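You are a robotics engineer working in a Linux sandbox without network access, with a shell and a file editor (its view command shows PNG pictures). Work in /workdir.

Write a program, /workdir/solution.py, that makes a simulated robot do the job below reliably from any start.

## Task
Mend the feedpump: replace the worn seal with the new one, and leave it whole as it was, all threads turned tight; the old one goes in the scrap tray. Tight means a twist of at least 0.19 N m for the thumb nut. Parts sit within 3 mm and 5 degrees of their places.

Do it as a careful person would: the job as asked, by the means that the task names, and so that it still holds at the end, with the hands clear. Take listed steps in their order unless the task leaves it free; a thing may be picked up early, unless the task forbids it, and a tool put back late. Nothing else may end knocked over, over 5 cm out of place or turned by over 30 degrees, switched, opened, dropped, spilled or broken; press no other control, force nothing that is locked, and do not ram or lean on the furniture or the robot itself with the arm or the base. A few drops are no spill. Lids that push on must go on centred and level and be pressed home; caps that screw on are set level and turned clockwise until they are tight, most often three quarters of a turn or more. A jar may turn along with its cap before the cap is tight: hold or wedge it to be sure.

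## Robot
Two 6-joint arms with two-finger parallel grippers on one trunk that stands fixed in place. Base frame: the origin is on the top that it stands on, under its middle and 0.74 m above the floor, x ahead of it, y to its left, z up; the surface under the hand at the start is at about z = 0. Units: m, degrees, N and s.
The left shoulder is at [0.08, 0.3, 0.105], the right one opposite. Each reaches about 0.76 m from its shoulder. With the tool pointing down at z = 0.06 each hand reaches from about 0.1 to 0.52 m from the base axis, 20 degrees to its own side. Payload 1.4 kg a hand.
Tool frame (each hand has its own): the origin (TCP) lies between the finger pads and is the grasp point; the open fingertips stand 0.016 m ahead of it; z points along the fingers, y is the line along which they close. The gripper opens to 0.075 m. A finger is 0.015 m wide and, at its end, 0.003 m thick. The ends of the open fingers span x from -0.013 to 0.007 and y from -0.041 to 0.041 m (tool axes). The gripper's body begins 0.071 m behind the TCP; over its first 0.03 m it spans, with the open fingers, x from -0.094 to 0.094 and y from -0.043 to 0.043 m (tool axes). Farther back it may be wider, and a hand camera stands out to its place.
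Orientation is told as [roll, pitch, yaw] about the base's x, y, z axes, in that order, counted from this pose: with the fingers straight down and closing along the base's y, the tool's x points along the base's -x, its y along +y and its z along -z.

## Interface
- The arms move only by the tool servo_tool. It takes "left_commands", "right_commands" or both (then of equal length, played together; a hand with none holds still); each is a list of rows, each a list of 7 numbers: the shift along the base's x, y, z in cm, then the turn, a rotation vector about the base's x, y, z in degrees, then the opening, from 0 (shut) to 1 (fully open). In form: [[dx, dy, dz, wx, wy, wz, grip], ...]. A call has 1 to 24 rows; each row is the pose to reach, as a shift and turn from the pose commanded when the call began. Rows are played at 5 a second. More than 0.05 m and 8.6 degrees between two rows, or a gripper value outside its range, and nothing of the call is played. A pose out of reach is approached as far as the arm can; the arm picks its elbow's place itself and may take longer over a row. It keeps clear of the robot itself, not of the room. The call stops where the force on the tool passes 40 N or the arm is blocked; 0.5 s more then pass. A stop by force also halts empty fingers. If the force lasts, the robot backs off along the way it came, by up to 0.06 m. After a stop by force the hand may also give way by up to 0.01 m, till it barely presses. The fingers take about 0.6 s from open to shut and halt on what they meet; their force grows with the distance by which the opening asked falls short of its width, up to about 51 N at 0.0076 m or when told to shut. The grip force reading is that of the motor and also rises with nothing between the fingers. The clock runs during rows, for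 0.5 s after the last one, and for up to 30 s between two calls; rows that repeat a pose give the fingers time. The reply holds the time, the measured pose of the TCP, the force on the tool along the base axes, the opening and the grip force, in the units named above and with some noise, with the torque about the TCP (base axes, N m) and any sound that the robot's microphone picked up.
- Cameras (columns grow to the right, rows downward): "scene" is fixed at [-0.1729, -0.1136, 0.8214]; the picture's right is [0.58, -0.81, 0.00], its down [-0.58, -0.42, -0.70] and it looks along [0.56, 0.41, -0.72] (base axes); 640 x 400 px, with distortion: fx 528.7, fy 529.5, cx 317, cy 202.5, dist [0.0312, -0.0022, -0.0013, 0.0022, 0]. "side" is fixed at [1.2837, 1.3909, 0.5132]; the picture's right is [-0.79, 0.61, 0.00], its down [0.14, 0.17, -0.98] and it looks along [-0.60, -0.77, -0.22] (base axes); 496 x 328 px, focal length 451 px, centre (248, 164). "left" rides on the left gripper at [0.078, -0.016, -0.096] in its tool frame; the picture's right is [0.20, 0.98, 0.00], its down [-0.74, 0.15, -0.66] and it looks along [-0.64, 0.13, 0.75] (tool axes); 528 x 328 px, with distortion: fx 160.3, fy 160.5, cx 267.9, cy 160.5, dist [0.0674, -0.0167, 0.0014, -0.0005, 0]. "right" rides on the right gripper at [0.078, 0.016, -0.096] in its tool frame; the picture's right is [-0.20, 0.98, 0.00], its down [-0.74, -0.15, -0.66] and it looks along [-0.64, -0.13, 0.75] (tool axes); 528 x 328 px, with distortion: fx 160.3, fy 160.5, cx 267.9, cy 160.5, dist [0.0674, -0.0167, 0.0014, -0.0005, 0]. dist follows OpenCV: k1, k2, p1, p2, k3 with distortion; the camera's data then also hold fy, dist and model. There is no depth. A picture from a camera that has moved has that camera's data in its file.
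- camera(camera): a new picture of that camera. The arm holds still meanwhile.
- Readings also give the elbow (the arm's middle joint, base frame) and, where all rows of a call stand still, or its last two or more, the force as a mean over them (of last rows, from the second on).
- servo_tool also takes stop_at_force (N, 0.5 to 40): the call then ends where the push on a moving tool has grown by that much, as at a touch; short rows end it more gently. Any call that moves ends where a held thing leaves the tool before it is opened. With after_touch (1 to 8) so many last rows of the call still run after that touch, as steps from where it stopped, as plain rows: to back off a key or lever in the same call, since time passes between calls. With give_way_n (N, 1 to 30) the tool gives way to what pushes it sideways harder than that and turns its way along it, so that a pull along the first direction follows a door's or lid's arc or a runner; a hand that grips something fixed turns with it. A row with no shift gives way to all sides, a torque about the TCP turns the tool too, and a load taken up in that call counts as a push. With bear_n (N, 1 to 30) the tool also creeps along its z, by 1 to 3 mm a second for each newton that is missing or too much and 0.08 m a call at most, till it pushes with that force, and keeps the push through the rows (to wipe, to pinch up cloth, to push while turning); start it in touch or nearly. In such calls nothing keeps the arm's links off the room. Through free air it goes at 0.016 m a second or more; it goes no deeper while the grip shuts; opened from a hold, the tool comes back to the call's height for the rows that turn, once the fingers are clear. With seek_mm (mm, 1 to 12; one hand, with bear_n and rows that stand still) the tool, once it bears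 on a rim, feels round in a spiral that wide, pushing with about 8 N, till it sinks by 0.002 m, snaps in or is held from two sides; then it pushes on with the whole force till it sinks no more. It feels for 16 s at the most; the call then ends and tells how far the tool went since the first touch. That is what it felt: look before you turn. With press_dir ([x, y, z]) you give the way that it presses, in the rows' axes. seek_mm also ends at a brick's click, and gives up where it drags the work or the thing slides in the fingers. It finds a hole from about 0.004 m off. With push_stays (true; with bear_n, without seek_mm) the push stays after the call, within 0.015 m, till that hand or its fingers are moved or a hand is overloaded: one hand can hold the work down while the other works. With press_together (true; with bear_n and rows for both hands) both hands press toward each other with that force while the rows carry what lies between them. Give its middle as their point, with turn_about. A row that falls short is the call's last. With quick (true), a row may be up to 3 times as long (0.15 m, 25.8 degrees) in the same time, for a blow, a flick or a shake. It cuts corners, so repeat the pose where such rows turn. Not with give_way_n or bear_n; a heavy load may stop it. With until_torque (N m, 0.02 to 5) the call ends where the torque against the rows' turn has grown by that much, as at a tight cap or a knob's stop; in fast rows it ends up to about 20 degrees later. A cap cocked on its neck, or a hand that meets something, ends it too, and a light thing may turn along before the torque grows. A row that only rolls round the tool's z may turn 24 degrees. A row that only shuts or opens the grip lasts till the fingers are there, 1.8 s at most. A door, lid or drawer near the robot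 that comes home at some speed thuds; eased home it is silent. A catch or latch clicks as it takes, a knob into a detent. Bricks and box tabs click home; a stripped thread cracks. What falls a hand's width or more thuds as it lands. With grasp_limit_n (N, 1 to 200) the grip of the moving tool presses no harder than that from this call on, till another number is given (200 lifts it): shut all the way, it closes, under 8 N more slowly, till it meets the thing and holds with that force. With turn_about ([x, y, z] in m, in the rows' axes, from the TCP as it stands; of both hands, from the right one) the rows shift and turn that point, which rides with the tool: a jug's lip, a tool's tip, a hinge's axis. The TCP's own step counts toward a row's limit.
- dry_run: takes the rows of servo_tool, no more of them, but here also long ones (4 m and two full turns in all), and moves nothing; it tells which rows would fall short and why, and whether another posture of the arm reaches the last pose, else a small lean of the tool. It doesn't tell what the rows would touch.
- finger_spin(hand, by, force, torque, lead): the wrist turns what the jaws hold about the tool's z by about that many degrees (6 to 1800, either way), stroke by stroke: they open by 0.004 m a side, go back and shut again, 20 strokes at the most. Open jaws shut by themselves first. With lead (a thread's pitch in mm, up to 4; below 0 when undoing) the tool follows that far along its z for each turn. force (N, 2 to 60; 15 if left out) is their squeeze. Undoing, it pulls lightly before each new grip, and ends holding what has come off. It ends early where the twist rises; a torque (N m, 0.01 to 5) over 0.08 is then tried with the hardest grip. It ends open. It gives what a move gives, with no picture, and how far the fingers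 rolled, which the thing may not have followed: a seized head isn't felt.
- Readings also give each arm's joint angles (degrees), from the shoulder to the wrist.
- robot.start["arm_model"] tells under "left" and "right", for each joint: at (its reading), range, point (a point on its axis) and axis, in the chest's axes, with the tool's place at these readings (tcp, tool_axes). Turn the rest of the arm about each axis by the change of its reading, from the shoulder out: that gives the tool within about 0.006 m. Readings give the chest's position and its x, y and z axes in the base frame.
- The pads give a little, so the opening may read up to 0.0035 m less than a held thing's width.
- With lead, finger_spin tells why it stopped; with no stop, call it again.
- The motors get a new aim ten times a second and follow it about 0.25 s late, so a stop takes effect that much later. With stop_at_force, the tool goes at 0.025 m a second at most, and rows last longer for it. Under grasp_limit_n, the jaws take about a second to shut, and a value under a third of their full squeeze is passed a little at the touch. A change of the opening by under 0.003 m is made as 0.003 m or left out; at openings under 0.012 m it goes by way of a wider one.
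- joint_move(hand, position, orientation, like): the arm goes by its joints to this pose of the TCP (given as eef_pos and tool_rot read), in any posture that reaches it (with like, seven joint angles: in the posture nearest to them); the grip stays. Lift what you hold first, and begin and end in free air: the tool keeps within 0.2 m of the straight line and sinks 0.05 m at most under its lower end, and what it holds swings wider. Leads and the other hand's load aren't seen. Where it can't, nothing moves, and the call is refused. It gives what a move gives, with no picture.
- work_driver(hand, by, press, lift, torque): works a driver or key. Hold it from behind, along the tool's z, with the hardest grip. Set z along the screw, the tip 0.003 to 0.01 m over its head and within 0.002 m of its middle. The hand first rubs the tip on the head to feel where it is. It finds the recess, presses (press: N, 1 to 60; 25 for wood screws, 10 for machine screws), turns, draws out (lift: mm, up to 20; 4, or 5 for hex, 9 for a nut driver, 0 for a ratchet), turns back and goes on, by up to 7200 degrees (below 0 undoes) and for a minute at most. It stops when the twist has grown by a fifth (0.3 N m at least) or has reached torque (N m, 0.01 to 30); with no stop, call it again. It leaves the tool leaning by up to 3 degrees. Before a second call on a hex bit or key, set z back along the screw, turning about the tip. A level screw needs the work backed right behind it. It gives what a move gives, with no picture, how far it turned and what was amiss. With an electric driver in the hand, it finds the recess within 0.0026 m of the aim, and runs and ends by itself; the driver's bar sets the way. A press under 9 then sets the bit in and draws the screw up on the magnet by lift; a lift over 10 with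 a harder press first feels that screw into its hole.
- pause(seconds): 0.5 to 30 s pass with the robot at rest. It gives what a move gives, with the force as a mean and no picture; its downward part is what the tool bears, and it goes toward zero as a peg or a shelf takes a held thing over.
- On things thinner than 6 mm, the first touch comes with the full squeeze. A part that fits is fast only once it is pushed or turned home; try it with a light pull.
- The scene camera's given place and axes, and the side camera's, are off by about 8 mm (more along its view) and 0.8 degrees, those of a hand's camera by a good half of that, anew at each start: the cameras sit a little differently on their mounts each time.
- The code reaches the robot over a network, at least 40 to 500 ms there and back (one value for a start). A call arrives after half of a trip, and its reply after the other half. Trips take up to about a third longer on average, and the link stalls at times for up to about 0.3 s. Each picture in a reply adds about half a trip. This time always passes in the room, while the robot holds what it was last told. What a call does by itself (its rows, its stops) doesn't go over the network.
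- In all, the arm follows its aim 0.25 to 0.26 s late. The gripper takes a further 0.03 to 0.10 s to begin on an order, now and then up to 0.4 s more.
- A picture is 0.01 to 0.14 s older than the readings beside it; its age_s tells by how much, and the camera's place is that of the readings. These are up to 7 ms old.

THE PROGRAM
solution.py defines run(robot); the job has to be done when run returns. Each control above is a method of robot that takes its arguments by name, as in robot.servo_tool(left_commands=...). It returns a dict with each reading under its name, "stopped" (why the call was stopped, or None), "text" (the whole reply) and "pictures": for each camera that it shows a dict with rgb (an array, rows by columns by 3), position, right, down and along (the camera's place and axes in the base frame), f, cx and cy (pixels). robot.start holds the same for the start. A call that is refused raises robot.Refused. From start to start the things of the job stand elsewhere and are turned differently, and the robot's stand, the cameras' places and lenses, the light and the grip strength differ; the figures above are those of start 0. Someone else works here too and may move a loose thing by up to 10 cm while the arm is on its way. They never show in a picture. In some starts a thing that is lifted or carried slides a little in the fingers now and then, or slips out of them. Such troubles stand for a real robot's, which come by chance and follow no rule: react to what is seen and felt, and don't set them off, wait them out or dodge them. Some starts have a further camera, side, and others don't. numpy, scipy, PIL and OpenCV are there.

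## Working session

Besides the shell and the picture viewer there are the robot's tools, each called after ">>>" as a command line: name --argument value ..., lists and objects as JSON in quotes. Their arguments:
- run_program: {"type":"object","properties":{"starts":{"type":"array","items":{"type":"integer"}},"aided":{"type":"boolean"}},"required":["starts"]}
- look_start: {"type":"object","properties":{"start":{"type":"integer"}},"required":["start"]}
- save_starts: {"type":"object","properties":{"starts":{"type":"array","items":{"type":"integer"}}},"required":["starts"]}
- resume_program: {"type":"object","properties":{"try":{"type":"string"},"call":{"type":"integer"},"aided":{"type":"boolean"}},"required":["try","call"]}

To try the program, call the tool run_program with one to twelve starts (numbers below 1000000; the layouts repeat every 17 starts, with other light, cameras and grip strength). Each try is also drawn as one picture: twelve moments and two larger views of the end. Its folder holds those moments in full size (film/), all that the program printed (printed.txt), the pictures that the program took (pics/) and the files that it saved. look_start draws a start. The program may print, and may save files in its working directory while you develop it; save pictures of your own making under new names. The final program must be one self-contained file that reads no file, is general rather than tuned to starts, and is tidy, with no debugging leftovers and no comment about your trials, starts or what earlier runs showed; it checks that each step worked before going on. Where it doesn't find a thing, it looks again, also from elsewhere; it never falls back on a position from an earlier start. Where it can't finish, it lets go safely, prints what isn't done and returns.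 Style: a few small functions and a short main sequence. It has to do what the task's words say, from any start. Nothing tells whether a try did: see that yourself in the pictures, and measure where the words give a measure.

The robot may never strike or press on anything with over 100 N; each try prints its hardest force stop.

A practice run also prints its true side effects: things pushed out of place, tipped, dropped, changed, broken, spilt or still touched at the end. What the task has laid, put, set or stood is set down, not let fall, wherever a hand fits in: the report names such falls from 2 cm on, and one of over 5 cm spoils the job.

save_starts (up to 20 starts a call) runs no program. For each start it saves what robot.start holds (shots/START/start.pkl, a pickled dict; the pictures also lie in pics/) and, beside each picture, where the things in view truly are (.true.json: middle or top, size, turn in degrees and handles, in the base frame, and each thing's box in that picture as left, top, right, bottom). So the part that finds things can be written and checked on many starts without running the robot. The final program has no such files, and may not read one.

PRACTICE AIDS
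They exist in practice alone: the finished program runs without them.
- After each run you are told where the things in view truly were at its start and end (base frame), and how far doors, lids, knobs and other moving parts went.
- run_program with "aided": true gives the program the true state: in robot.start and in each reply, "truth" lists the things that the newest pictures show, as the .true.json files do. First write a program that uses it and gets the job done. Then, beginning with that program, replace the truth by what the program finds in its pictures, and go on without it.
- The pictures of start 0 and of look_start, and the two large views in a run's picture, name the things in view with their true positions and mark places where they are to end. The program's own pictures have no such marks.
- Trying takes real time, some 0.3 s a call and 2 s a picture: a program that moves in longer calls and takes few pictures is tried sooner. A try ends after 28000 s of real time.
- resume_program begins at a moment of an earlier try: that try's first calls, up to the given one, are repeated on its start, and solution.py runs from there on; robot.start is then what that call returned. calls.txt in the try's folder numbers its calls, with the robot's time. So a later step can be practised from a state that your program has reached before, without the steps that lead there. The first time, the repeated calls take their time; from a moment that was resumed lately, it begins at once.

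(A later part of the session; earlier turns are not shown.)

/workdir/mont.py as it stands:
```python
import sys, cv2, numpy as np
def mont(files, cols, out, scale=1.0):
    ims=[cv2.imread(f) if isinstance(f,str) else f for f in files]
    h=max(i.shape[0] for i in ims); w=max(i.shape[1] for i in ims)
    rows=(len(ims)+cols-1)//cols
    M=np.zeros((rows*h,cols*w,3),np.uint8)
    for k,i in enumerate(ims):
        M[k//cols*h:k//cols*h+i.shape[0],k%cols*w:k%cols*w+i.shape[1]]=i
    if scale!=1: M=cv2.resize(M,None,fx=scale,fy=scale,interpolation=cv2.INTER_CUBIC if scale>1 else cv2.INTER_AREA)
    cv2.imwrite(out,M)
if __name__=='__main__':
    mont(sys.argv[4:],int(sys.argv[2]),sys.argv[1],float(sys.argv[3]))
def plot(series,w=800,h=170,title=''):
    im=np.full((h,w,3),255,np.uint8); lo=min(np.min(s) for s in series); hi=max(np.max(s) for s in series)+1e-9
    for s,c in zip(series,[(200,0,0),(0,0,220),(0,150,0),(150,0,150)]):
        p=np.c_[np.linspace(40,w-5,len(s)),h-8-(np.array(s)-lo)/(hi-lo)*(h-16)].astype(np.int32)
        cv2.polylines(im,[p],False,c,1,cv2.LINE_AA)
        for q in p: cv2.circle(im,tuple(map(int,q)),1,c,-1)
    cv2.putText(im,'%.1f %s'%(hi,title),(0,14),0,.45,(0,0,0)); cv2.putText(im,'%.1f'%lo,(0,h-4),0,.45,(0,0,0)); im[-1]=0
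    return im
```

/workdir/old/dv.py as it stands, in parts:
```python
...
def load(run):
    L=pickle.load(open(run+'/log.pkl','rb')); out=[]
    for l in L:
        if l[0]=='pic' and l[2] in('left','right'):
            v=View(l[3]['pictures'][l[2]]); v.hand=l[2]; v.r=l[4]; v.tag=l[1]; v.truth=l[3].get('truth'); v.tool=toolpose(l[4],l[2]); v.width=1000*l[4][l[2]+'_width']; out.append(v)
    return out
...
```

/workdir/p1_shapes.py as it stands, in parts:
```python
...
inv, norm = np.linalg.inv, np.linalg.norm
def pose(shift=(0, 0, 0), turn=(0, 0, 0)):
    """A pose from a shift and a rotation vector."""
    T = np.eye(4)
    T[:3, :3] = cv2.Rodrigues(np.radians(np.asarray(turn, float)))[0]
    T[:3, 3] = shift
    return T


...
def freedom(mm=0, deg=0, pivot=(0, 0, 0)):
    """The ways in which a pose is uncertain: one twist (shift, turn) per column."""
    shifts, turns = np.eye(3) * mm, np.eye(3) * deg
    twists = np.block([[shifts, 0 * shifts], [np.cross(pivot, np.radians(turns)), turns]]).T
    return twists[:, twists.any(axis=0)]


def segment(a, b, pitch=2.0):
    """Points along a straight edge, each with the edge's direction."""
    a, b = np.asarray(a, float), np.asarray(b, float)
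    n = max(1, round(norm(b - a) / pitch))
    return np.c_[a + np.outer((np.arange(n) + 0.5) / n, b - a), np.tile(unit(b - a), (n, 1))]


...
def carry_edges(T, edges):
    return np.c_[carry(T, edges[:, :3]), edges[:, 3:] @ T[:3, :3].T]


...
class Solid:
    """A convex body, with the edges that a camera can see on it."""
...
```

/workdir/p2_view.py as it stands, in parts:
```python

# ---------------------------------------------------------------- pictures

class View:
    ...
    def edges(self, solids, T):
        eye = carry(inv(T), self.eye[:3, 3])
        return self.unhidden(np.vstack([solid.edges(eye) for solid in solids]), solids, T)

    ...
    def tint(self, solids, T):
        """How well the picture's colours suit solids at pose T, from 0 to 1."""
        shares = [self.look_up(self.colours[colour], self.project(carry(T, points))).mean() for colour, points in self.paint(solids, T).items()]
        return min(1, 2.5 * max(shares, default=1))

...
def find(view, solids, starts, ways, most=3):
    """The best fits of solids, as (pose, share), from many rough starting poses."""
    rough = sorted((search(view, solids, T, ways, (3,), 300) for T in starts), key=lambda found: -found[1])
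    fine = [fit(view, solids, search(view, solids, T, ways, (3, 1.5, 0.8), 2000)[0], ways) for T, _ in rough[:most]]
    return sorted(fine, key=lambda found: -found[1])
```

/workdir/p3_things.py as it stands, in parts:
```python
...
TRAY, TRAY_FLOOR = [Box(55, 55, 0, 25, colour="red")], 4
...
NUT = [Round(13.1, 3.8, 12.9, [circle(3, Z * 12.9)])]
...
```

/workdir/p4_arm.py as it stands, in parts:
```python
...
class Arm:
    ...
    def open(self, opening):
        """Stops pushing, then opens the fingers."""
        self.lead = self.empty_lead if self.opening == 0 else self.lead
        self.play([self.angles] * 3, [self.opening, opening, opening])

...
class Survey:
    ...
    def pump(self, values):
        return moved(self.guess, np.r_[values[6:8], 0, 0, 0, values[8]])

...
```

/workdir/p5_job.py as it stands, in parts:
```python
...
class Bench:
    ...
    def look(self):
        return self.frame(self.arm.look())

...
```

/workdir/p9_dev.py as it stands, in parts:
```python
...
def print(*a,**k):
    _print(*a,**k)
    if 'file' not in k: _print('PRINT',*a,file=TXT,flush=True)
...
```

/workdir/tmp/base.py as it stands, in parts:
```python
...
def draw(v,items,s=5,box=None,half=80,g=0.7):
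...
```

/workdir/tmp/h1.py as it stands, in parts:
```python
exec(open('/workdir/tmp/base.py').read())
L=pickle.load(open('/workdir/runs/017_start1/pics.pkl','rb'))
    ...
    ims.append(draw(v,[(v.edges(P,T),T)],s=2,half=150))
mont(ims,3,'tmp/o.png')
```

```bash
cd /workdir; grep -vE "unscrew |screw_down |travel|sight True" runs/018_start13/log.txt | cut -c1-200 > tmp/l.txt; awk '/step 4 /,/step 12 /' tmp/l.txt | sed 's/approach\///; s/settle\/ease/settle/; s/look\/look//' 
```

```text
==== step 4 take off the pump head call 88 cpu 16
92 t278 take_off/settle [ 32.9   0.  132.2][ -0.2 -20.  179.8] F [0 0 0] w51.7 g0  
93 PIC take_off/see_pump/ | TRUTH clamp bar [ 82.  -97.6   5.    0.    0. ]
94 t283 take_off/settle [32.7  2.  82.2][ -0.4 -20.3 179.9] F [0 0 0] w51.7 g0  
95 t286 take_off/settle [32.9 -1.3 81.7][  0.3 -19.9 179.7] F [0 0 0] w51.7 g0  
96 t287 take_off/hold/shut [33.   0.1 81.5][  0.  -19.8 179.9] F [1 0 0] w39.8 g53  
     . hold pump head part in tool [-24.5   0.   29.4]
97 t290 take_off/lift/move [ 33.2  -5.5 148.7][  1.9 -19.2 179.5] F [-2  0 -6] w39.8 g53  
98 t293 take_off/lift/settle [ 36.7  -3.4 150.2][  2.  -18.4 179.2] F [ 0  1 -5] w39.8 g53  
99 t296 take_off/lift/settle [ 32.8  -0.6 156.3][  0.4 -19.8 179.9] F [ 1  0 -5] w39.8 g53  
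     . free_spot [-160.    0.    0.][  0.   0. -60.]
103 t304 set_down/settle [-141.3  -37.    27.5][  0.8 -17.9 120.2] F [ 0  0 -5] w39.8 g53  
104 t307 set_down/settle [-144.4  -27.9   28.7][  0.  -19.7 119.9] F [ 0  0 -5] w39.8 g53  
105 t310 set_down/touch_down/ease [-145.7  -25.9   21.1][  0.4 -20.5 119.7] F [1 0 1] w39.8 g53  
     . touch_down 1.8
106 t312 set_down/let_go/open [-144.3  -27.1   20.8][  0.3 -20.1 119.7] F [-1  0  0] w51.7 g0  
107 t314 set_down/let_go/move [-142.4  -30.    66.6][  0.  -19.4 119.9] F [ 0  0 -3] w51.7 g0  
==== step 5 take off the seal collar call 107 cpu 16
110 t320 take_off/settle [  0.4  -1.4 117.8][  0.2   0.2 164.9] F [-2  0 -1] w33.8 g0  
111 PIC take_off/see_pump/ | TRUTH support ring [ 0. -0. 66.  0.  0.]; seal collar [ 0. -0. 85.  0.  0.]; pump head [-166.2   -3.5   20.   -60.     0. ]; worn seal [ 0. -0. 75.  0.  0.]
112 t324 take_off/settle [ 0.4 -0.8 99.1][  0.1   0.1 165. ] F [-2  0  0] w33.8 g0  
113 t325 take_off/hold/shut [ 0.5 -0.4 99.2][  0.    0.1 164.9] F [-1 -1  0] w20.3 g53  
     . hold seal collar part in tool [-0.6  0.  19.2]
114 t327 take_off/lift/move [  0.   -0.8 124.3][  0.4   0.4 165. ] F [-1  0 -2] w20.3 g53  
     . free_spot [-120.  -80.    0.][ 0.  0. 30.]
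118 t335 set_down/settle [-118.2  -80.9   28.9][   0.2    0.2 -165.1] F [-1  0  0] w20.3 g53  
119 t338 set_down/touch_down/ease [-120.   -79.8   19.5][  -0.4   -0.2 -165.1] F [0 1 2] w20.3 g54  
     . touch_down 0.3
120 t339 set_down/let_go/open [-120.1  -79.9   19.9][  -0.4   -0.2 -165.1] F [ 1 -1 -1] w34.3 g0  
121 t341 set_down/let_go/move [-117.3  -81.5   36.1][   0.3    0.6 -165.1] F [ 0  0 -2] w34.3 g0  
==== step 6 scrap the worn seal call 121 cpu 18
125 t350 scrap/take_off/settle [  0.2  -0.3 108.8][ -0.    0.2 165. ] F [2 0 0] w34.3 g0  
126 PIC scrap/take_off/see_pump/ | TRUTH seal collar [-122.3  -82.7    5.    30.     0. ]
127 t354 scrap/take_off/settle [-0.1 -0.7 88.9][  0.    0.1 165.3] F [-1  0 -1] w34.3 g0  
128 t355 scrap/take_off/hold/shut [-0.2  0.1 89. ][ -0.3   0.1 165.4] F [ 0  0 -1] w19.2 g53  
     . hold worn seal part in tool [ 0.2 -0.  19. ]
129 t356 scrap/take_off/lift/move [  0.8  -0.8 121.4][  0.5   0.8 165.3] F [ 0  0 -1] w19.2 g53  
133 PIC scrap/ | TRUTH worn seal [203.6  15.6  84.  -43.    1. ]
     . check scrap tray True [0.52] [192.9   1.5   0. ][  0.   0. 180.]
136 t367 scrap/set_down/settle [199.   11.2  33.4][ -0.2   0.3 121.3] F [0 1 0] w19.2 g53  
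137 t370 scrap/set_down/touch_down/ease [199.9  13.4  26.6][ -1.   -0.2 121.3] F [ 1 -2  5] w19.2 g53  
     . touch_down 3.6
138 t372 scrap/set_down/let_go/open [199.7  13.2  27.1][ -1.   -0.2 121.3] F [ 1 -1 -1] w33.3 g0  
139 t373 scrap/set_down/let_go/move [198.8  11.1  44.6][ -0.4   0.5 121.2] F [ 2 -2 -2] w33.3 g0  
==== step 7 fit the new seal call 139 cpu 20
143 t384 pick_up/drag_clear/settle [-39.2  63.4  39.3][ -0.3 -20.   32.4] F [ 0  0 -1] w0.0 g38  
144 PIC pick_up/drag_clear/ 
     . check new seal True [0.89] [-37.9  66.    0. ][  0.    0.  137.2]
145 t388 pick_up/drag_clear/touch_down/ease [-42.1  65.   24.3][  0.6 -20.1  32. ] F [-1  0  0] w0.0 g38  
     . touch_down -0.8
146 t392 pick_up/drag_clear/move [-62.1 102.   25.6][  0.4 -20.   32.2] F [-4  0  0] w0.0 g39  
147 t393 pick_up/drag_clear/move [-61.3  99.3  38.5][ -0.9 -20.   32.7] F [-3  1 -2] w0.0 g38  
150 t399 pick_up/settle [-59.7 103.8  40.5][-0.4 -0.1 32.1] F [-2  1 -1] w33.0 g0  
151 PIC pick_up/ | TRUTH new seal [-58.  101.8   5.   25.    0. ]; worn seal [201.5  14.8   9.  -44.    0. ]
     . check new seal True [0.96] [-59.4 103.2   0. ][  0.    0.  137.6]
152 t404 pick_up/touch_down/ease [-61.1 104.2  18.2][ 0.3  0.  32.7] F [ 1 -1  2] w33.0 g0  
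     . touch_down 1.7
153 PIC pick_up/ 
     . check new seal True [0.96] [-60.3 102.8   1.7][  0.    0.  137.6]
154 t407 pick_up/ease [-60.6 102.8  18.5][-0.1  0.  32.5] F [2 0 1] w33.0 g0  
155 t409 pick_up/hold/shut [-60.9 102.6  18.5][-0.1  0.  32.6] F [ 0 -1  1] w19.5 g53  
     . hold new seal part in tool [-0.6 -0.  16.8]
156 t410 pick_up/lift/move [-60.   99.9  28.8][-1.3  0.3 32.6] F [ 0  0 -2] w19.5 g53  
157 t413 pick_up/lift/settle [-60.5 101.6  34.8][-0.5  0.2 32.5] F [1 0 0] w19.5 g53  
161 t420 put_on/align/settle [ -0.8  -2.5 115.2][-0.5 -0.1 15.2] F [0 0 0] w19.5 g53  
162 t423 put_on/align/settle [ -0.   -0.8 114.9][-0.2  0.1 15. ] F [1 0 0] w19.5 g53  
163 PIC put_on/align/see_pump/ | TRUTH new seal [  4.2   1.4 104.    7.    0. ]
164 t426 put_on/align/settle [  1.1  -0.8 114.7][-1.2 -0.4 15.2] F [-2  0  0] w19.5 g53  
165 PIC put_on/align/see_pump/ | TRUTH new seal [  1.4  -0.  104.    7.    1. ]
166 t430 put_on/align/settle [  1.4  -0.8 114.4][-0.4 -0.4 15.1] F [0 0 0] w19.5 g53  
167 PIC put_on/align/see_pump/ | TRUTH new seal [  1.4  -0.  104.    7.    0. ]
168 t433 put_on/align/settle [  1.3  -1.  115. ][-0.7 -0.3 15.2] F [-1  1  0] w19.5 g53  
169 t436 put_on/align/settle [  0.7  -1.1 114.8][-0.8 -0.8 15.2] F [ 0 -1  2] w19.5 g53  
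170 t439 put_on/align/settle [  1.1  -0.8 114.8][-0.6 -0.4 14.9] F [ 0  1 -1] w19.5 g53  
171 PIC put_on/align/see_pump/ | TRUTH new seal [  1.4  -0.  104.    6.    0. ]
     . align new seal [0.8] in tool [ 0.9  0.  16.8] at [ 1.9  1.  98.1][ -0.   -0.4 119.8]
172 t442 put_on/ease [  1.2  -0.7 106. ][-1.  -0.3 15. ] F [-1  2  0] w19.5 g53  
173 t446 put_on/touch_down/ease [ 0.7 -1.5 85.6][-0.7 -0.2 15. ] F [-1 -1  2] w19.5 g53  
     . touch_down -1.2
174 t448 put_on/let_go/open [ 0.5 -2.  86.2][-0.8 -0.1 15.1] F [ 1 -1  1] w32.5 g0  
175 t449 put_on/let_go/move [  0.5  -3.6 102.3][-1.6 -0.  15. ] F [ 0  0 -2] w32.5 g0  
==== step 8 fit the seal collar call 175 cpu 26
179 t457 pick_up/settle [-118.8  -83.7   39.5][-0.5  0.  45.1] F [1 0 0] w32.5 g0  
180 t460 pick_up/settle [-121.1  -81.6   40.9][ 0.1 -0.  45.2] F [ 1 -1  0] w32.5 g0  
181 PIC pick_up/ | TRUTH new seal [ 0.7  0.7 75.   6.   0. ]
     . sight False [0.35, 0.37] bias [ 0.1  0.2 -0.4  0.4  0.1 -0.1]
     . check seal collar True [0.89] [-121.2  -82.2    0. ][ 0.   0.  30.2]
182 t464 pick_up/touch_down/ease [-123.9  -80.    16.4][ 0.9  0.  45.2] F [0 0 3] w32.5 g0  
     . touch_down -0.1
183 PIC pick_up/ 
     . check seal collar True [0.84] [-120.9  -82.2   -0.1][ 0.   0.  30.2]
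184 t468 pick_up/ease [-122.6  -80.6   16.6][ 0.5 -0.  45.2] F [ 0  0 -1] w32.5 g0  
185 t469 pick_up/hold/shut [-122.7  -80.6   16.6][ 0.5 -0.  45.2] F [ 0 -1 -1] w20.3 g53  
     . hold seal collar part in tool [-0.2  0.  16.6]
186 t470 pick_up/lift/move [-120.8  -83.3   30.6][-0.4  0.  45.3] F [-2 -1 -2] w20.3 g53  
190 t478 put_on/align/settle [ -2.8   1.  118.8][ 1.2  0.4 15.3] F [1 0 0] w20.3 g53  
191 t481 put_on/align/settle [ -0.5  -1.1 115.1][ 0.4  0.1 15.1] F [0 0 0] w20.3 g53  
192 PIC put_on/align/see_pump/ | TRUTH seal collar [ -1.4  -0.  104.    1.    1. ]
193 t484 put_on/align/settle [  2.5  -0.5 113. ][-0.  -1.  15.1] F [ 0 -1  1] w20.3 g53  
194 t487 put_on/align/settle [  1.2  -0.7 114. ][ 0.5 -1.  15. ] F [-2  1 -1] w20.3 g54  
195 PIC put_on/align/see_pump/ | TRUTH seal collar [  3.5   2.1 101.    0.    0. ]
196 t491 put_on/align/settle [  0.9  -0.3 114.1][ 0.6 -0.5 14.6] F [ 0 -1  0] w20.3 g53  
197 PIC put_on/align/see_pump/ | TRUTH seal collar [  1.4   1.4 102.    0.    0. ]
198 t494 put_on/align/settle [  1.4  -0.5 113.8][ 0.7 -0.6 14.8] F [-1  0  0] w20.3 g53  
199 PIC put_on/align/see_pump/ | TRUTH seal collar [  2.8   1.4 102.    0.    0. ]
     . align seal collar [0.77] in tool [ 0.8 -0.  16.6] at [ 2.3  1.4 97.6][ 0.2 -0.1 -0.2]
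200 t498 put_on/ease [ -0.2  -1.1 104.6][ 0.4 -0.2 15.1] F [1 0 0] w20.3 g52  
201 t501 put_on/touch_down/ease [-0.4 -0.9 96.1][ 1.1 -0.3 15.2] F [ 0 -1  3] w20.3 g53  
     . touch_down -0.5
202 t502 put_on/let_go/open [-0.8 -1.1 96.4][ 1.1 -0.2 15.2] F [-2  1  0] w34.3 g0  
203 t504 put_on/let_go/move [ -1.2  -0.7 114.3][ 0.8 -0.1 15.2] F [ 0  0 -1] w34.3 g0  
==== step 9 fit the pump head call 203 cpu 28
207 t513 pick_up/settle [-148.3  -24.9   75.1][ -0.  -20.6 120. ] F [ 1  1 -1] w52.3 g0  
208 t516 pick_up/settle [-146.5  -27.3   71.1][  0.1 -19.9 120.4] F [0 0 0] w52.3 g0  
209 PIC pick_up/ 
     . check pump head True [0.69] [-166.2   -2.8    0. ][  0.    0.  -60.5]
210 t522 pick_up/touch_down/ease [-149.   -30.    17.7][ -0.2 -20.4 119.7] F [-2 -1  3] w52.0 g0  
     . touch_down 0.4
211 PIC pick_up/ 
     . check pump head True [0.74] [-166.    -3.7    0.4][  0.    0.  -60.4]
212 t525 pick_up/ease [-150.   -31.6   18.1][  0.  -20.4 119.7] F [-1  0  0] w52.3 g0  
213 t526 pick_up/hold/shut [-150.   -31.4   18.1][  0.  -20.4 119.6] F [-1  0  0] w39.8 g53  
     . hold pump head part in tool [-23.8   0.   27.7]
214 t528 pick_up/lift/move [-142.3  -37.8   22.9][ -1.1 -17.7 120. ] F [ 0  0 -6] w39.8 g53  
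215 t531 pick_up/lift/settle [-140.8  -40.8   23.7][ -0.8 -16.6 120.2] F [-1  0 -6] w39.8 g53  
216 t534 pick_up/lift/settle [-146.8  -35.    33.8][ -0.5 -18.9 119.5] F [ 2  0 -5] w39.8 g53  
217 t536 pick_up/lift/settle [-150.6  -32.    37. ][  0.1 -20.1 119.7] F [ 0 -1 -3] w39.8 g53  
221 t545 put_on/align/settle [ 35.3   5.2 150.4][  -2.3  -19.5 -179.5] F [-1  0 -6] w39.8 g53  
222 t548 put_on/align/settle [ 31.6   1.2 147.4][  -0.4  -20.5 -179.5] F [ 0  0 -4] w39.8 g53  
223 t551 put_on/align/settle [ 31.9   0.2 146.1][  0.1 -20.2 180. ] F [ 1  0 -4] w39.8 g53  
224 PIC put_on/align/see_pump/ | TRUTH seal collar [ 0.7  0.7 85.   0.   0. ]; pump head [  6.4   2.1 147.    0.    0. ]
225 t554 put_on/align/settle [ 31.4  -0.4 146. ][  0.6 -20.7 179.5] F [ 1  0 -5] w39.8 g53  
226 PIC put_on/align/see_pump/ | TRUTH pump head [  1.4  -1.4 148.   -1.    0. ]
227 t558 put_on/align/settle [ 30.7  -0.2 145.7][  0.8 -20.6 179.5] F [ 0  0 -4] w39.8 g54  
228 PIC put_on/align/see_pump/ | TRUTH pump head [  0.   -1.4 148.   -1.    1. ]
     . align pump head [0.88] in tool [-23.   -0.2  27.2] at [ -0.2  -0.6 128.3][-0.3 -0.3 -0.2]
229 t561 put_on/ease [ 31.4   1.5 135.8][  0.4 -20.6 179.6] F [ 0  0 -4] w39.8 g53  
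230 t567 put_on/touch_down/ease [31.1  1.2 79.1][  0.1 -21.  179.8] F [ 0  0 -1] w39.8 g53  
     . touch_down -0.3
231 t568 put_on/let_go/open [31.3  1.  78.9][  0.1 -21.  179.8] F [ 1 -2  0] w51.7 g0  
232 t570 put_on/let_go/move [ 32.   -0.4 124.8][  1.  -20.7 179.3] F [-1  0 -2] w51.7 g0  
==== step 10 fit the clamp bar call 232 cpu 31
236 t577 pick_up/settle [ 89.2 -99.6  40.4][   0.2  -15.3 -179.6] F [ 0 -1  0] w37.7 g0  
237 PIC pick_up/ | TRUTH wash block [ 321.  202.   54. -135.    0.]; new seal [-0.7  0.7 75.   6.   0. ]; pump head [-0.7  0.7 82.   0.   0. ]
     . check clamp bar True [0.89] [ 83.1 -97.3   0. ][0.  0.  0.6]
238 t582 pick_up/touch_down/ease [ 89.6 -96.4  17.6][  -0.2  -15.4 -179.7] F [0 2 8] w37.7 g0  
     . touch_down 0.3
239 PIC pick_up/ 
     . check clamp bar True [0.83] [ 84.  -97.6   0.3][0.  0.  0.7]
240 t585 pick_up/ease [ 89.4 -96.5  17.8][  -0.3  -15.7 -179.3] F [2 0 4] w37.7 g0  
241 t587 pick_up/hold/shut [ 89.7 -96.6  17.8][  -0.3  -15.7 -179.3] F [2 0 4] w25.0 g53  
     . hold clamp bar part in tool [-0.7  0.  18.4]
242 t588 pick_up/lift/move [  90.6 -102.1   31.7][   0.8  -15.5 -179.6] F [ 2  0 -1] w25.0 g53  
245 t594 put_on/align/settle [  5.9  -1.5 145. ][  0.  -15.6 179.9] F [ 0  1 -1] w25.0 g53  
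246 t597 put_on/align/settle [  5.4   0.4 145.7][  -0.2  -15.8 -179.7] F [ 1  0 -1] w25.0 g53  
247 PIC put_on/align/see_pump/ | TRUTH clamp bar [ -2.1   0.7 131.    0.    0. ]
248 t601 put_on/align/settle [  6.8   0.3 145.7][ -0.3 -15.5 179.9] F [1 0 0] w25.0 g53  
249 PIC put_on/align/see_pump/ | TRUTH clamp bar [  1.4  -0.  133.    0.    0. ]
     . align clamp bar [0.85] in tool [-1.9  0.1 18.8] at [  0.8  -0.4 127.9][-0.1  0.1  0.1]
250 t605 put_on/ease [  6.8   0.3 137.3][ -0.4 -15.5 179.8] F [0 0 0] w25.0 g53  
251 t608 put_on/touch_down/ease [  6.9   0.8 119.2][ -0.8 -15.8 179.9] F [0 0 3] w25.0 g53  
     . touch_down -0.6
252 t610 put_on/let_go/open [  6.6   2.4 119.4][ -1.3 -15.7 180. ] F [1 0 1] w38.0 g0  
253 t611 put_on/let_go/move [  7.5   0.9 135.7][ -1.  -15.6 179.9] F [0 0 0] w38.0 g0  
==== step 11 fit a thumb nut call 253 cpu 32
257 t619 pick_up/settle [ -55.8 -103.1   43.1][   0.3   -0.1 -179.3] F [ 0 -1  0] w38.0 g0  
258 PIC pick_up/ | TRUTH new seal [ 0. -0. 75.  6.  0.]; clamp bar [  0.    1.4 107.    0.    0. ]
     . check thumb nut False [0.24] [ -56.8 -102.1    0. ][ 0.   0.  15.4]
261 PIC pick_up/hunt/lookouts/ 
263 PIC pick_up/hunt/lookouts/ 
268 PIC pick_up/hunt/lookouts/ 
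271 PIC pick_up/hunt/lookouts/ 
     . hunt thumb nut [0.78, 0.78, 0.78, 0.0] [-61.5 -99.5   0. ][  0.    0.  140.1]
274 t650 pick_up/settle [ -60.1 -100.9   44.1][  0.1   0.3 140.2] F [1 0 0] w38.0 g0  
275 t653 pick_up/settle [-61.9 -98.9  43.8][  0.3  -0.2 140.2] F [ 0  1 -1] w38.0 g0  
276 PIC pick_up/ 
     . check thumb nut True [0.75] [-61.7 -99.5   0. ][  0.    0.  140.1]
277 t658 pick_up/touch_down/ease [-64.3 -97.3  17.2][  0.1  -0.8 140.2] F [0 0 5] w38.0 g0  
     . touch_down 0.7
278 PIC pick_up/ 
     . check thumb nut True [0.64] [-61.8 -99.8   0.7][  0.    0.  140.1]
279 t662 pick_up/ease [-63.5 -97.5  17.7][  0.1  -0.7 140. ] F [-1  0  1] w38.0 g0  
280 t663 pick_up/hold/shut [-63.5 -98.   17.6][ -0.   -0.7 140.1] F [ 0 -1  1] w23.9 g53  
     . hold thumb nut part in tool [ 2.7  0.  16.9]
281 t664 pick_up/lift/move [ -60.2 -100.7   29.8][  0.1   0.6 140.1] F [ 0  0 -2] w23.9 g53  
282 t667 pick_up/lift/settle [ -61.4 -100.2   33.9][  0.1   0.4 140. ] F [ 1 -1 -1] w23.9 g53  
285 t674 put_on/align/settle [-31.5   0.2 144.7][  0.1  -0.9 179.9] F [-1 -1 -1] w23.9 g54  
286 t677 put_on/align/settle [-30.   -0.7 145.4][  -0.1   -0.7 -179.7] F [ 0 -1  0] w23.9 g53  
287 PIC put_on/align/see_pump/ | TRUTH thumb nut [ -2.1 -99.7   7.  -74.    0. ] [-26.2   0.7 134.  -74.    0. ]
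288 t680 put_on/align/settle [-30.5  -0.1 145.4][   0.2   -1.4 -179.9] F [-1  1 -1] w23.9 g53  
289 PIC put_on/align/see_pump/ | TRUTH thumb nut [ -2.1 -99.7   7.  -74.    0. ] [-28.3  -0.  136.  -74.    0. ]
     . align thumb nut [0.83] in tool [ 3.1 -0.  16.9] at [-28.   -0.6 128.5][  -0.2   -0.1 -179.7]
290 t684 put_on/ease [-31.    0.3 135.3][   0.3   -1.2 -180. ] F [-1  0  0] w23.9 g53  
291 t687 put_on/touch_down/ease [-31.3   0.8 132.9][  -0.2   -1.3 -179.8] F [1 0 2] w23.9 g53  
     . touch_down -1.4
292 t688 put_on/let_go/open [-31.5   0.7 133. ][  -0.2   -1.5 -179.7] F [-1  0 -1] w38.0 g0  
293 t690 put_on/let_go/move [-32.    0.8 156.3][  -0.5   -1.8 -179.7] F [-3  0 -3] w38.0 g0  
==== step 12 screw it down call 293 cpu 40
```

```bash
cd /workdir; cat > tmp/lp.py <<'E'
exec(open('/workdir/tmp/base.py').read())
class Un(pickle.Unpickler):
    def persistent_load(s,k): return RB if k=='robot' else globals()[k]
class R: pass
RB=R()
def state(run,k): return Un(open(f'/workdir/runs/{run}/state{k}.pkl','rb')).load()[0]
def pics(run): return {n:(w,r) for n,w,r in pickle.load(open(f'/workdir/runs/{run}/pics.pkl','rb'))}
def view(j,P,n):
    RB.camera=lambda camera:P[n][1]
    return j.look()
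def rgb(P,n,g=0.7):
    a=next(iter(P[n][1]['pictures'].values()))['rgb'][...,::-1]; a=(255*(a/255.)**g).astype(np.uint8); cv2.putText(a,str(n),(5,20),0,.6,(0,0,255),2); return a
E
cat > tmp/h2.py <<'E'
exec(open('/workdir/tmp/lp.py').read())
ims=[]
j=state('018_start15',6); P=pics('018_start15'); j.arm.width=20
for n in (179,186):
    v=view(j,P,n); T,sh=find(v,TRAY,[j.tray.at],freedom((8,8,0),(0,0,2)))[0]; print(sh,v.tint(TRAY,T),(inv(j.pump.at)@T)[:3,3]); ims.append(draw(v,[(v.edges(TRAY,T),T)],s=3,half=110))
j=state('018_start13',11); P=pics('018_start13'); nut=j.nuts[1]; j.arm.width=38
for n in (258,276):
    v=view(j,P,n); T,sh=find(v,NUT,[nut.at],freedom((8,8,0),0))[0]; print(sh,(inv(j.pump.at)@T)[:3,3]); ims.append(draw(v,[(v.edges(NUT,T),T)],s=6,half=55))
mont(ims,2,'tmp/o.png')
E
python3 tmp/h2.py
```

```text
0.36807993054389954 1 [198.19   1.44   0.  ]
0.34923049807548523 1 [198.6   -1.53   0.  ]
0.23608340322971344 [-49.34 -97.03   0.  ]
0.8356113433837891 [-58.38 -98.54   0.  ]
```

View /workdir/tmp/o.png

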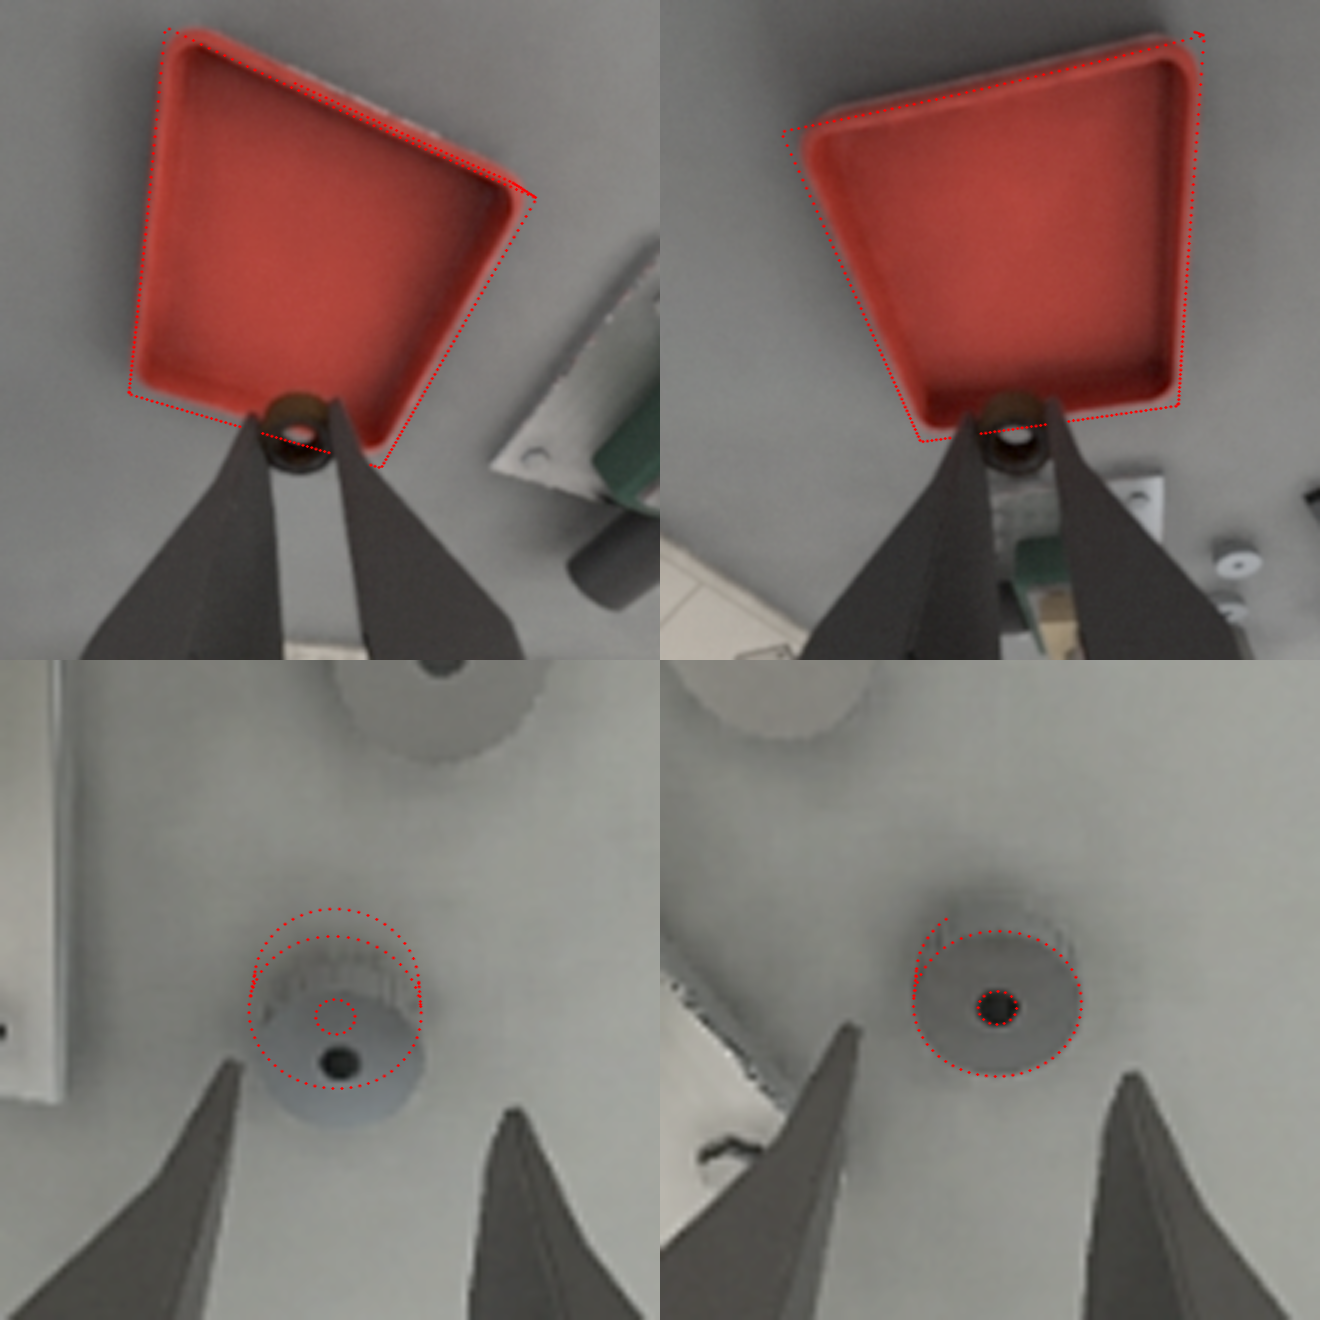

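```bash
cd /workdir; cat > tmp/h3.py <<'E'
exec(open('/workdir/tmp/lp.py').read())
V=[]
for run,ns in (('018_start15',(179,183,186,192,7,10,13)),('018_start13',(133,4,7,10,13))):
    j=state(run,6); P=pics(run); j.arm.width=20
    for n in ns:
        if n in P: v=view(j,P,n); v.screens=v.screens[:1]; V.append((v,j.tray.at))
def sq(a,z,cut):
    return [carry_edges(pose(turn=Z*t),segment((a,-a+cut,z),(a,a-cut,z))) for t in range(0,360,90)]
def model(a,b,h,inner):
    c=[(x*w,y*w,z) for x in(-1,1) for y in (-1,1) for w,z in ((b,0),(a,h))]
    return [Solid(c,np.vstack(sq(a,h,7)+(sq(inner,h,5) if inner else [])+(sq(b,0.01,7) if b>40 else [])),'red')]
for a,b,h,inner in [(55,55,25,0),(52,50,25,0),(52,40,25,0),(51,40,25,0),(53,40,25,0),(52,48,25,0),(52,52,25,0),(52,50,25,48),(52,50,25,47),(52,50,25,49),(53,50,25,48),(51,50,25,47)]:
    M=model(a,b,h,inner); print(a,b,h,inner,np.array([find(v,M,[T],freedom((8,8,3),(0.5,0.5,2)))[0][1] for v,T in V]))
E
python3 tmp/h3.py; grep -o '"name": "scrap tray[^}]*' shots/1/pics/000_scene.true.json | head -1; python3 -c "
import json
for t in json.load(open('/workdir/shots/1/pics/000_scene.true.json'))['things']: print(t)" | cut -c1-200
```

```text
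55 55 25 0 [0.72 0.79 0.66 0.73 0.   0.81 0.78 0.8  0.76 0.   0.91 0.7 ]
52 50 25 0 [0.86 0.79 0.68 0.78 0.   0.61 0.82 0.75 0.65 0.   0.87 0.59]
52 40 25 0 [0.86 0.83 0.76 0.79 0.   0.89 0.86 0.88 0.87 0.   0.9  0.6 ]
51 40 25 0 [0.86 0.82 0.76 0.78 0.   0.89 0.86 0.88 0.87 0.   0.9  0.6 ]
53 40 25 0 [0.82 0.83 0.76 0.78 0.   0.89 0.86 0.88 0.87 0.   0.9  0.6 ]
52 48 25 0 [0.86 0.79 0.77 0.78 0.   0.73 0.73 0.88 0.7  0.   0.66 0.64]
52 52 25 0 [0.67 0.78 0.66 0.72 0.   0.74 0.72 0.8  0.68 0.   0.87 0.72]
52 50 25 48 [0.43 0.48 0.42 0.43 0.   0.41 0.5  0.56 0.41 0.   0.53 0.47]
52 50 25 47 [0.42 0.52 0.4  0.46 0.   0.42 0.52 0.5  0.42 0.   0.43 0.47]
52 50 25 49 [0.69 0.56 0.48 0.46 0.   0.45 0.54 0.6  0.66 0.   0.64 0.59]
53 50 25 48 [0.42 0.44 0.36 0.39 0.   0.43 0.46 0.55 0.44 0.   0.4  0.48]
51 50 25 47 [0.5  0.44 0.31 0.46 0.   0.39 0.45 0.5  0.44 0.   0.41 0.36]
"name": "scrap tray", "centre": [0.18, 0.06, 0.013], "size": [0.11, 0.11, 0.025], "yaw": -135.0, "tilt": 0, "foot_top_z": [0.0, 0.025], "box": [324, 257, 386, 306]
{'name': 'wash block', 'centre': [0.322, 0.202, 0.054], 'size': [0.078, 0.04, 0.016], 'yaw': -135.0, 'tilt': 0, 'foot_top_z': [0.046, 0.062], 'box': [281, 225, 314, 243]}
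{'name': 'new seal', 'centre': [0.398, 0.379, 0.005], 'size': [0.021, 0.021, 0.01], 'yaw': -47.0, 'tilt': 0, 'foot_top_z': [0.0, 0.01], 'box': [229, 224, 236, 232]}
{'name': 'pump head', 'centre': [0.322, 0.202, 0.082], 'size': [0.078, 0.062, 0.04], 'yaw': -135.0, 'tilt': 0, 'foot_top_z': [0.062, 0.102], 'box': [281, 211, 314, 238]}
{'name': 'clamp bar', 'centre': [0.322, 0.202, 0.107], 'size': [0.078, 0.026, 0.009], 'yaw': -135.0, 'tilt': 0, 'foot_top_z': [0.102, 0.111], 'box': [283, 207, 311, 224]}
{'name': 'thumb nut', 'centre': [0.342, 0.221, 0.117], 'size': [0.026, 0.026, 0.013], 'yaw': -135.0, 'tilt': 0, 'foot_top_z': [0.111, 0.124], 'box': [284, 201, 294, 210]}
{'name': 'thumb nut', 'centre': [0.302, 0.182, 0.117], 'size': [0.026, 0.026, 0.013], 'yaw': -135.0, 'tilt': 0, 'foot_top_z': [0.111, 0.124], 'box': [299, 210, 311, 220]}
{'name': 'pmp scrap', 'top': [0.18, 0.06, 0.004], 'size': [0.104, 0.104], 'yaw': -135.0}
{'name': 'scrap tray', 'centre': [0.18, 0.06, 0.013], 'size': [0.11, 0.11, 0.025], 'yaw': -135.0, 'tilt': 0, 'foot_top_z': [0.0, 0.025], 'box': [324, 257, 386, 306]}
{'name': 'leaflet', 'centre': [0.526, -0.042, 0.133], 'size': [0.42, 0.193, 0.265], 'yaw': -144.0, 'tilt': 0, 'foot_top_z': [0.0, 0.265], 'box': [314, 91, 465, 247]}
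```

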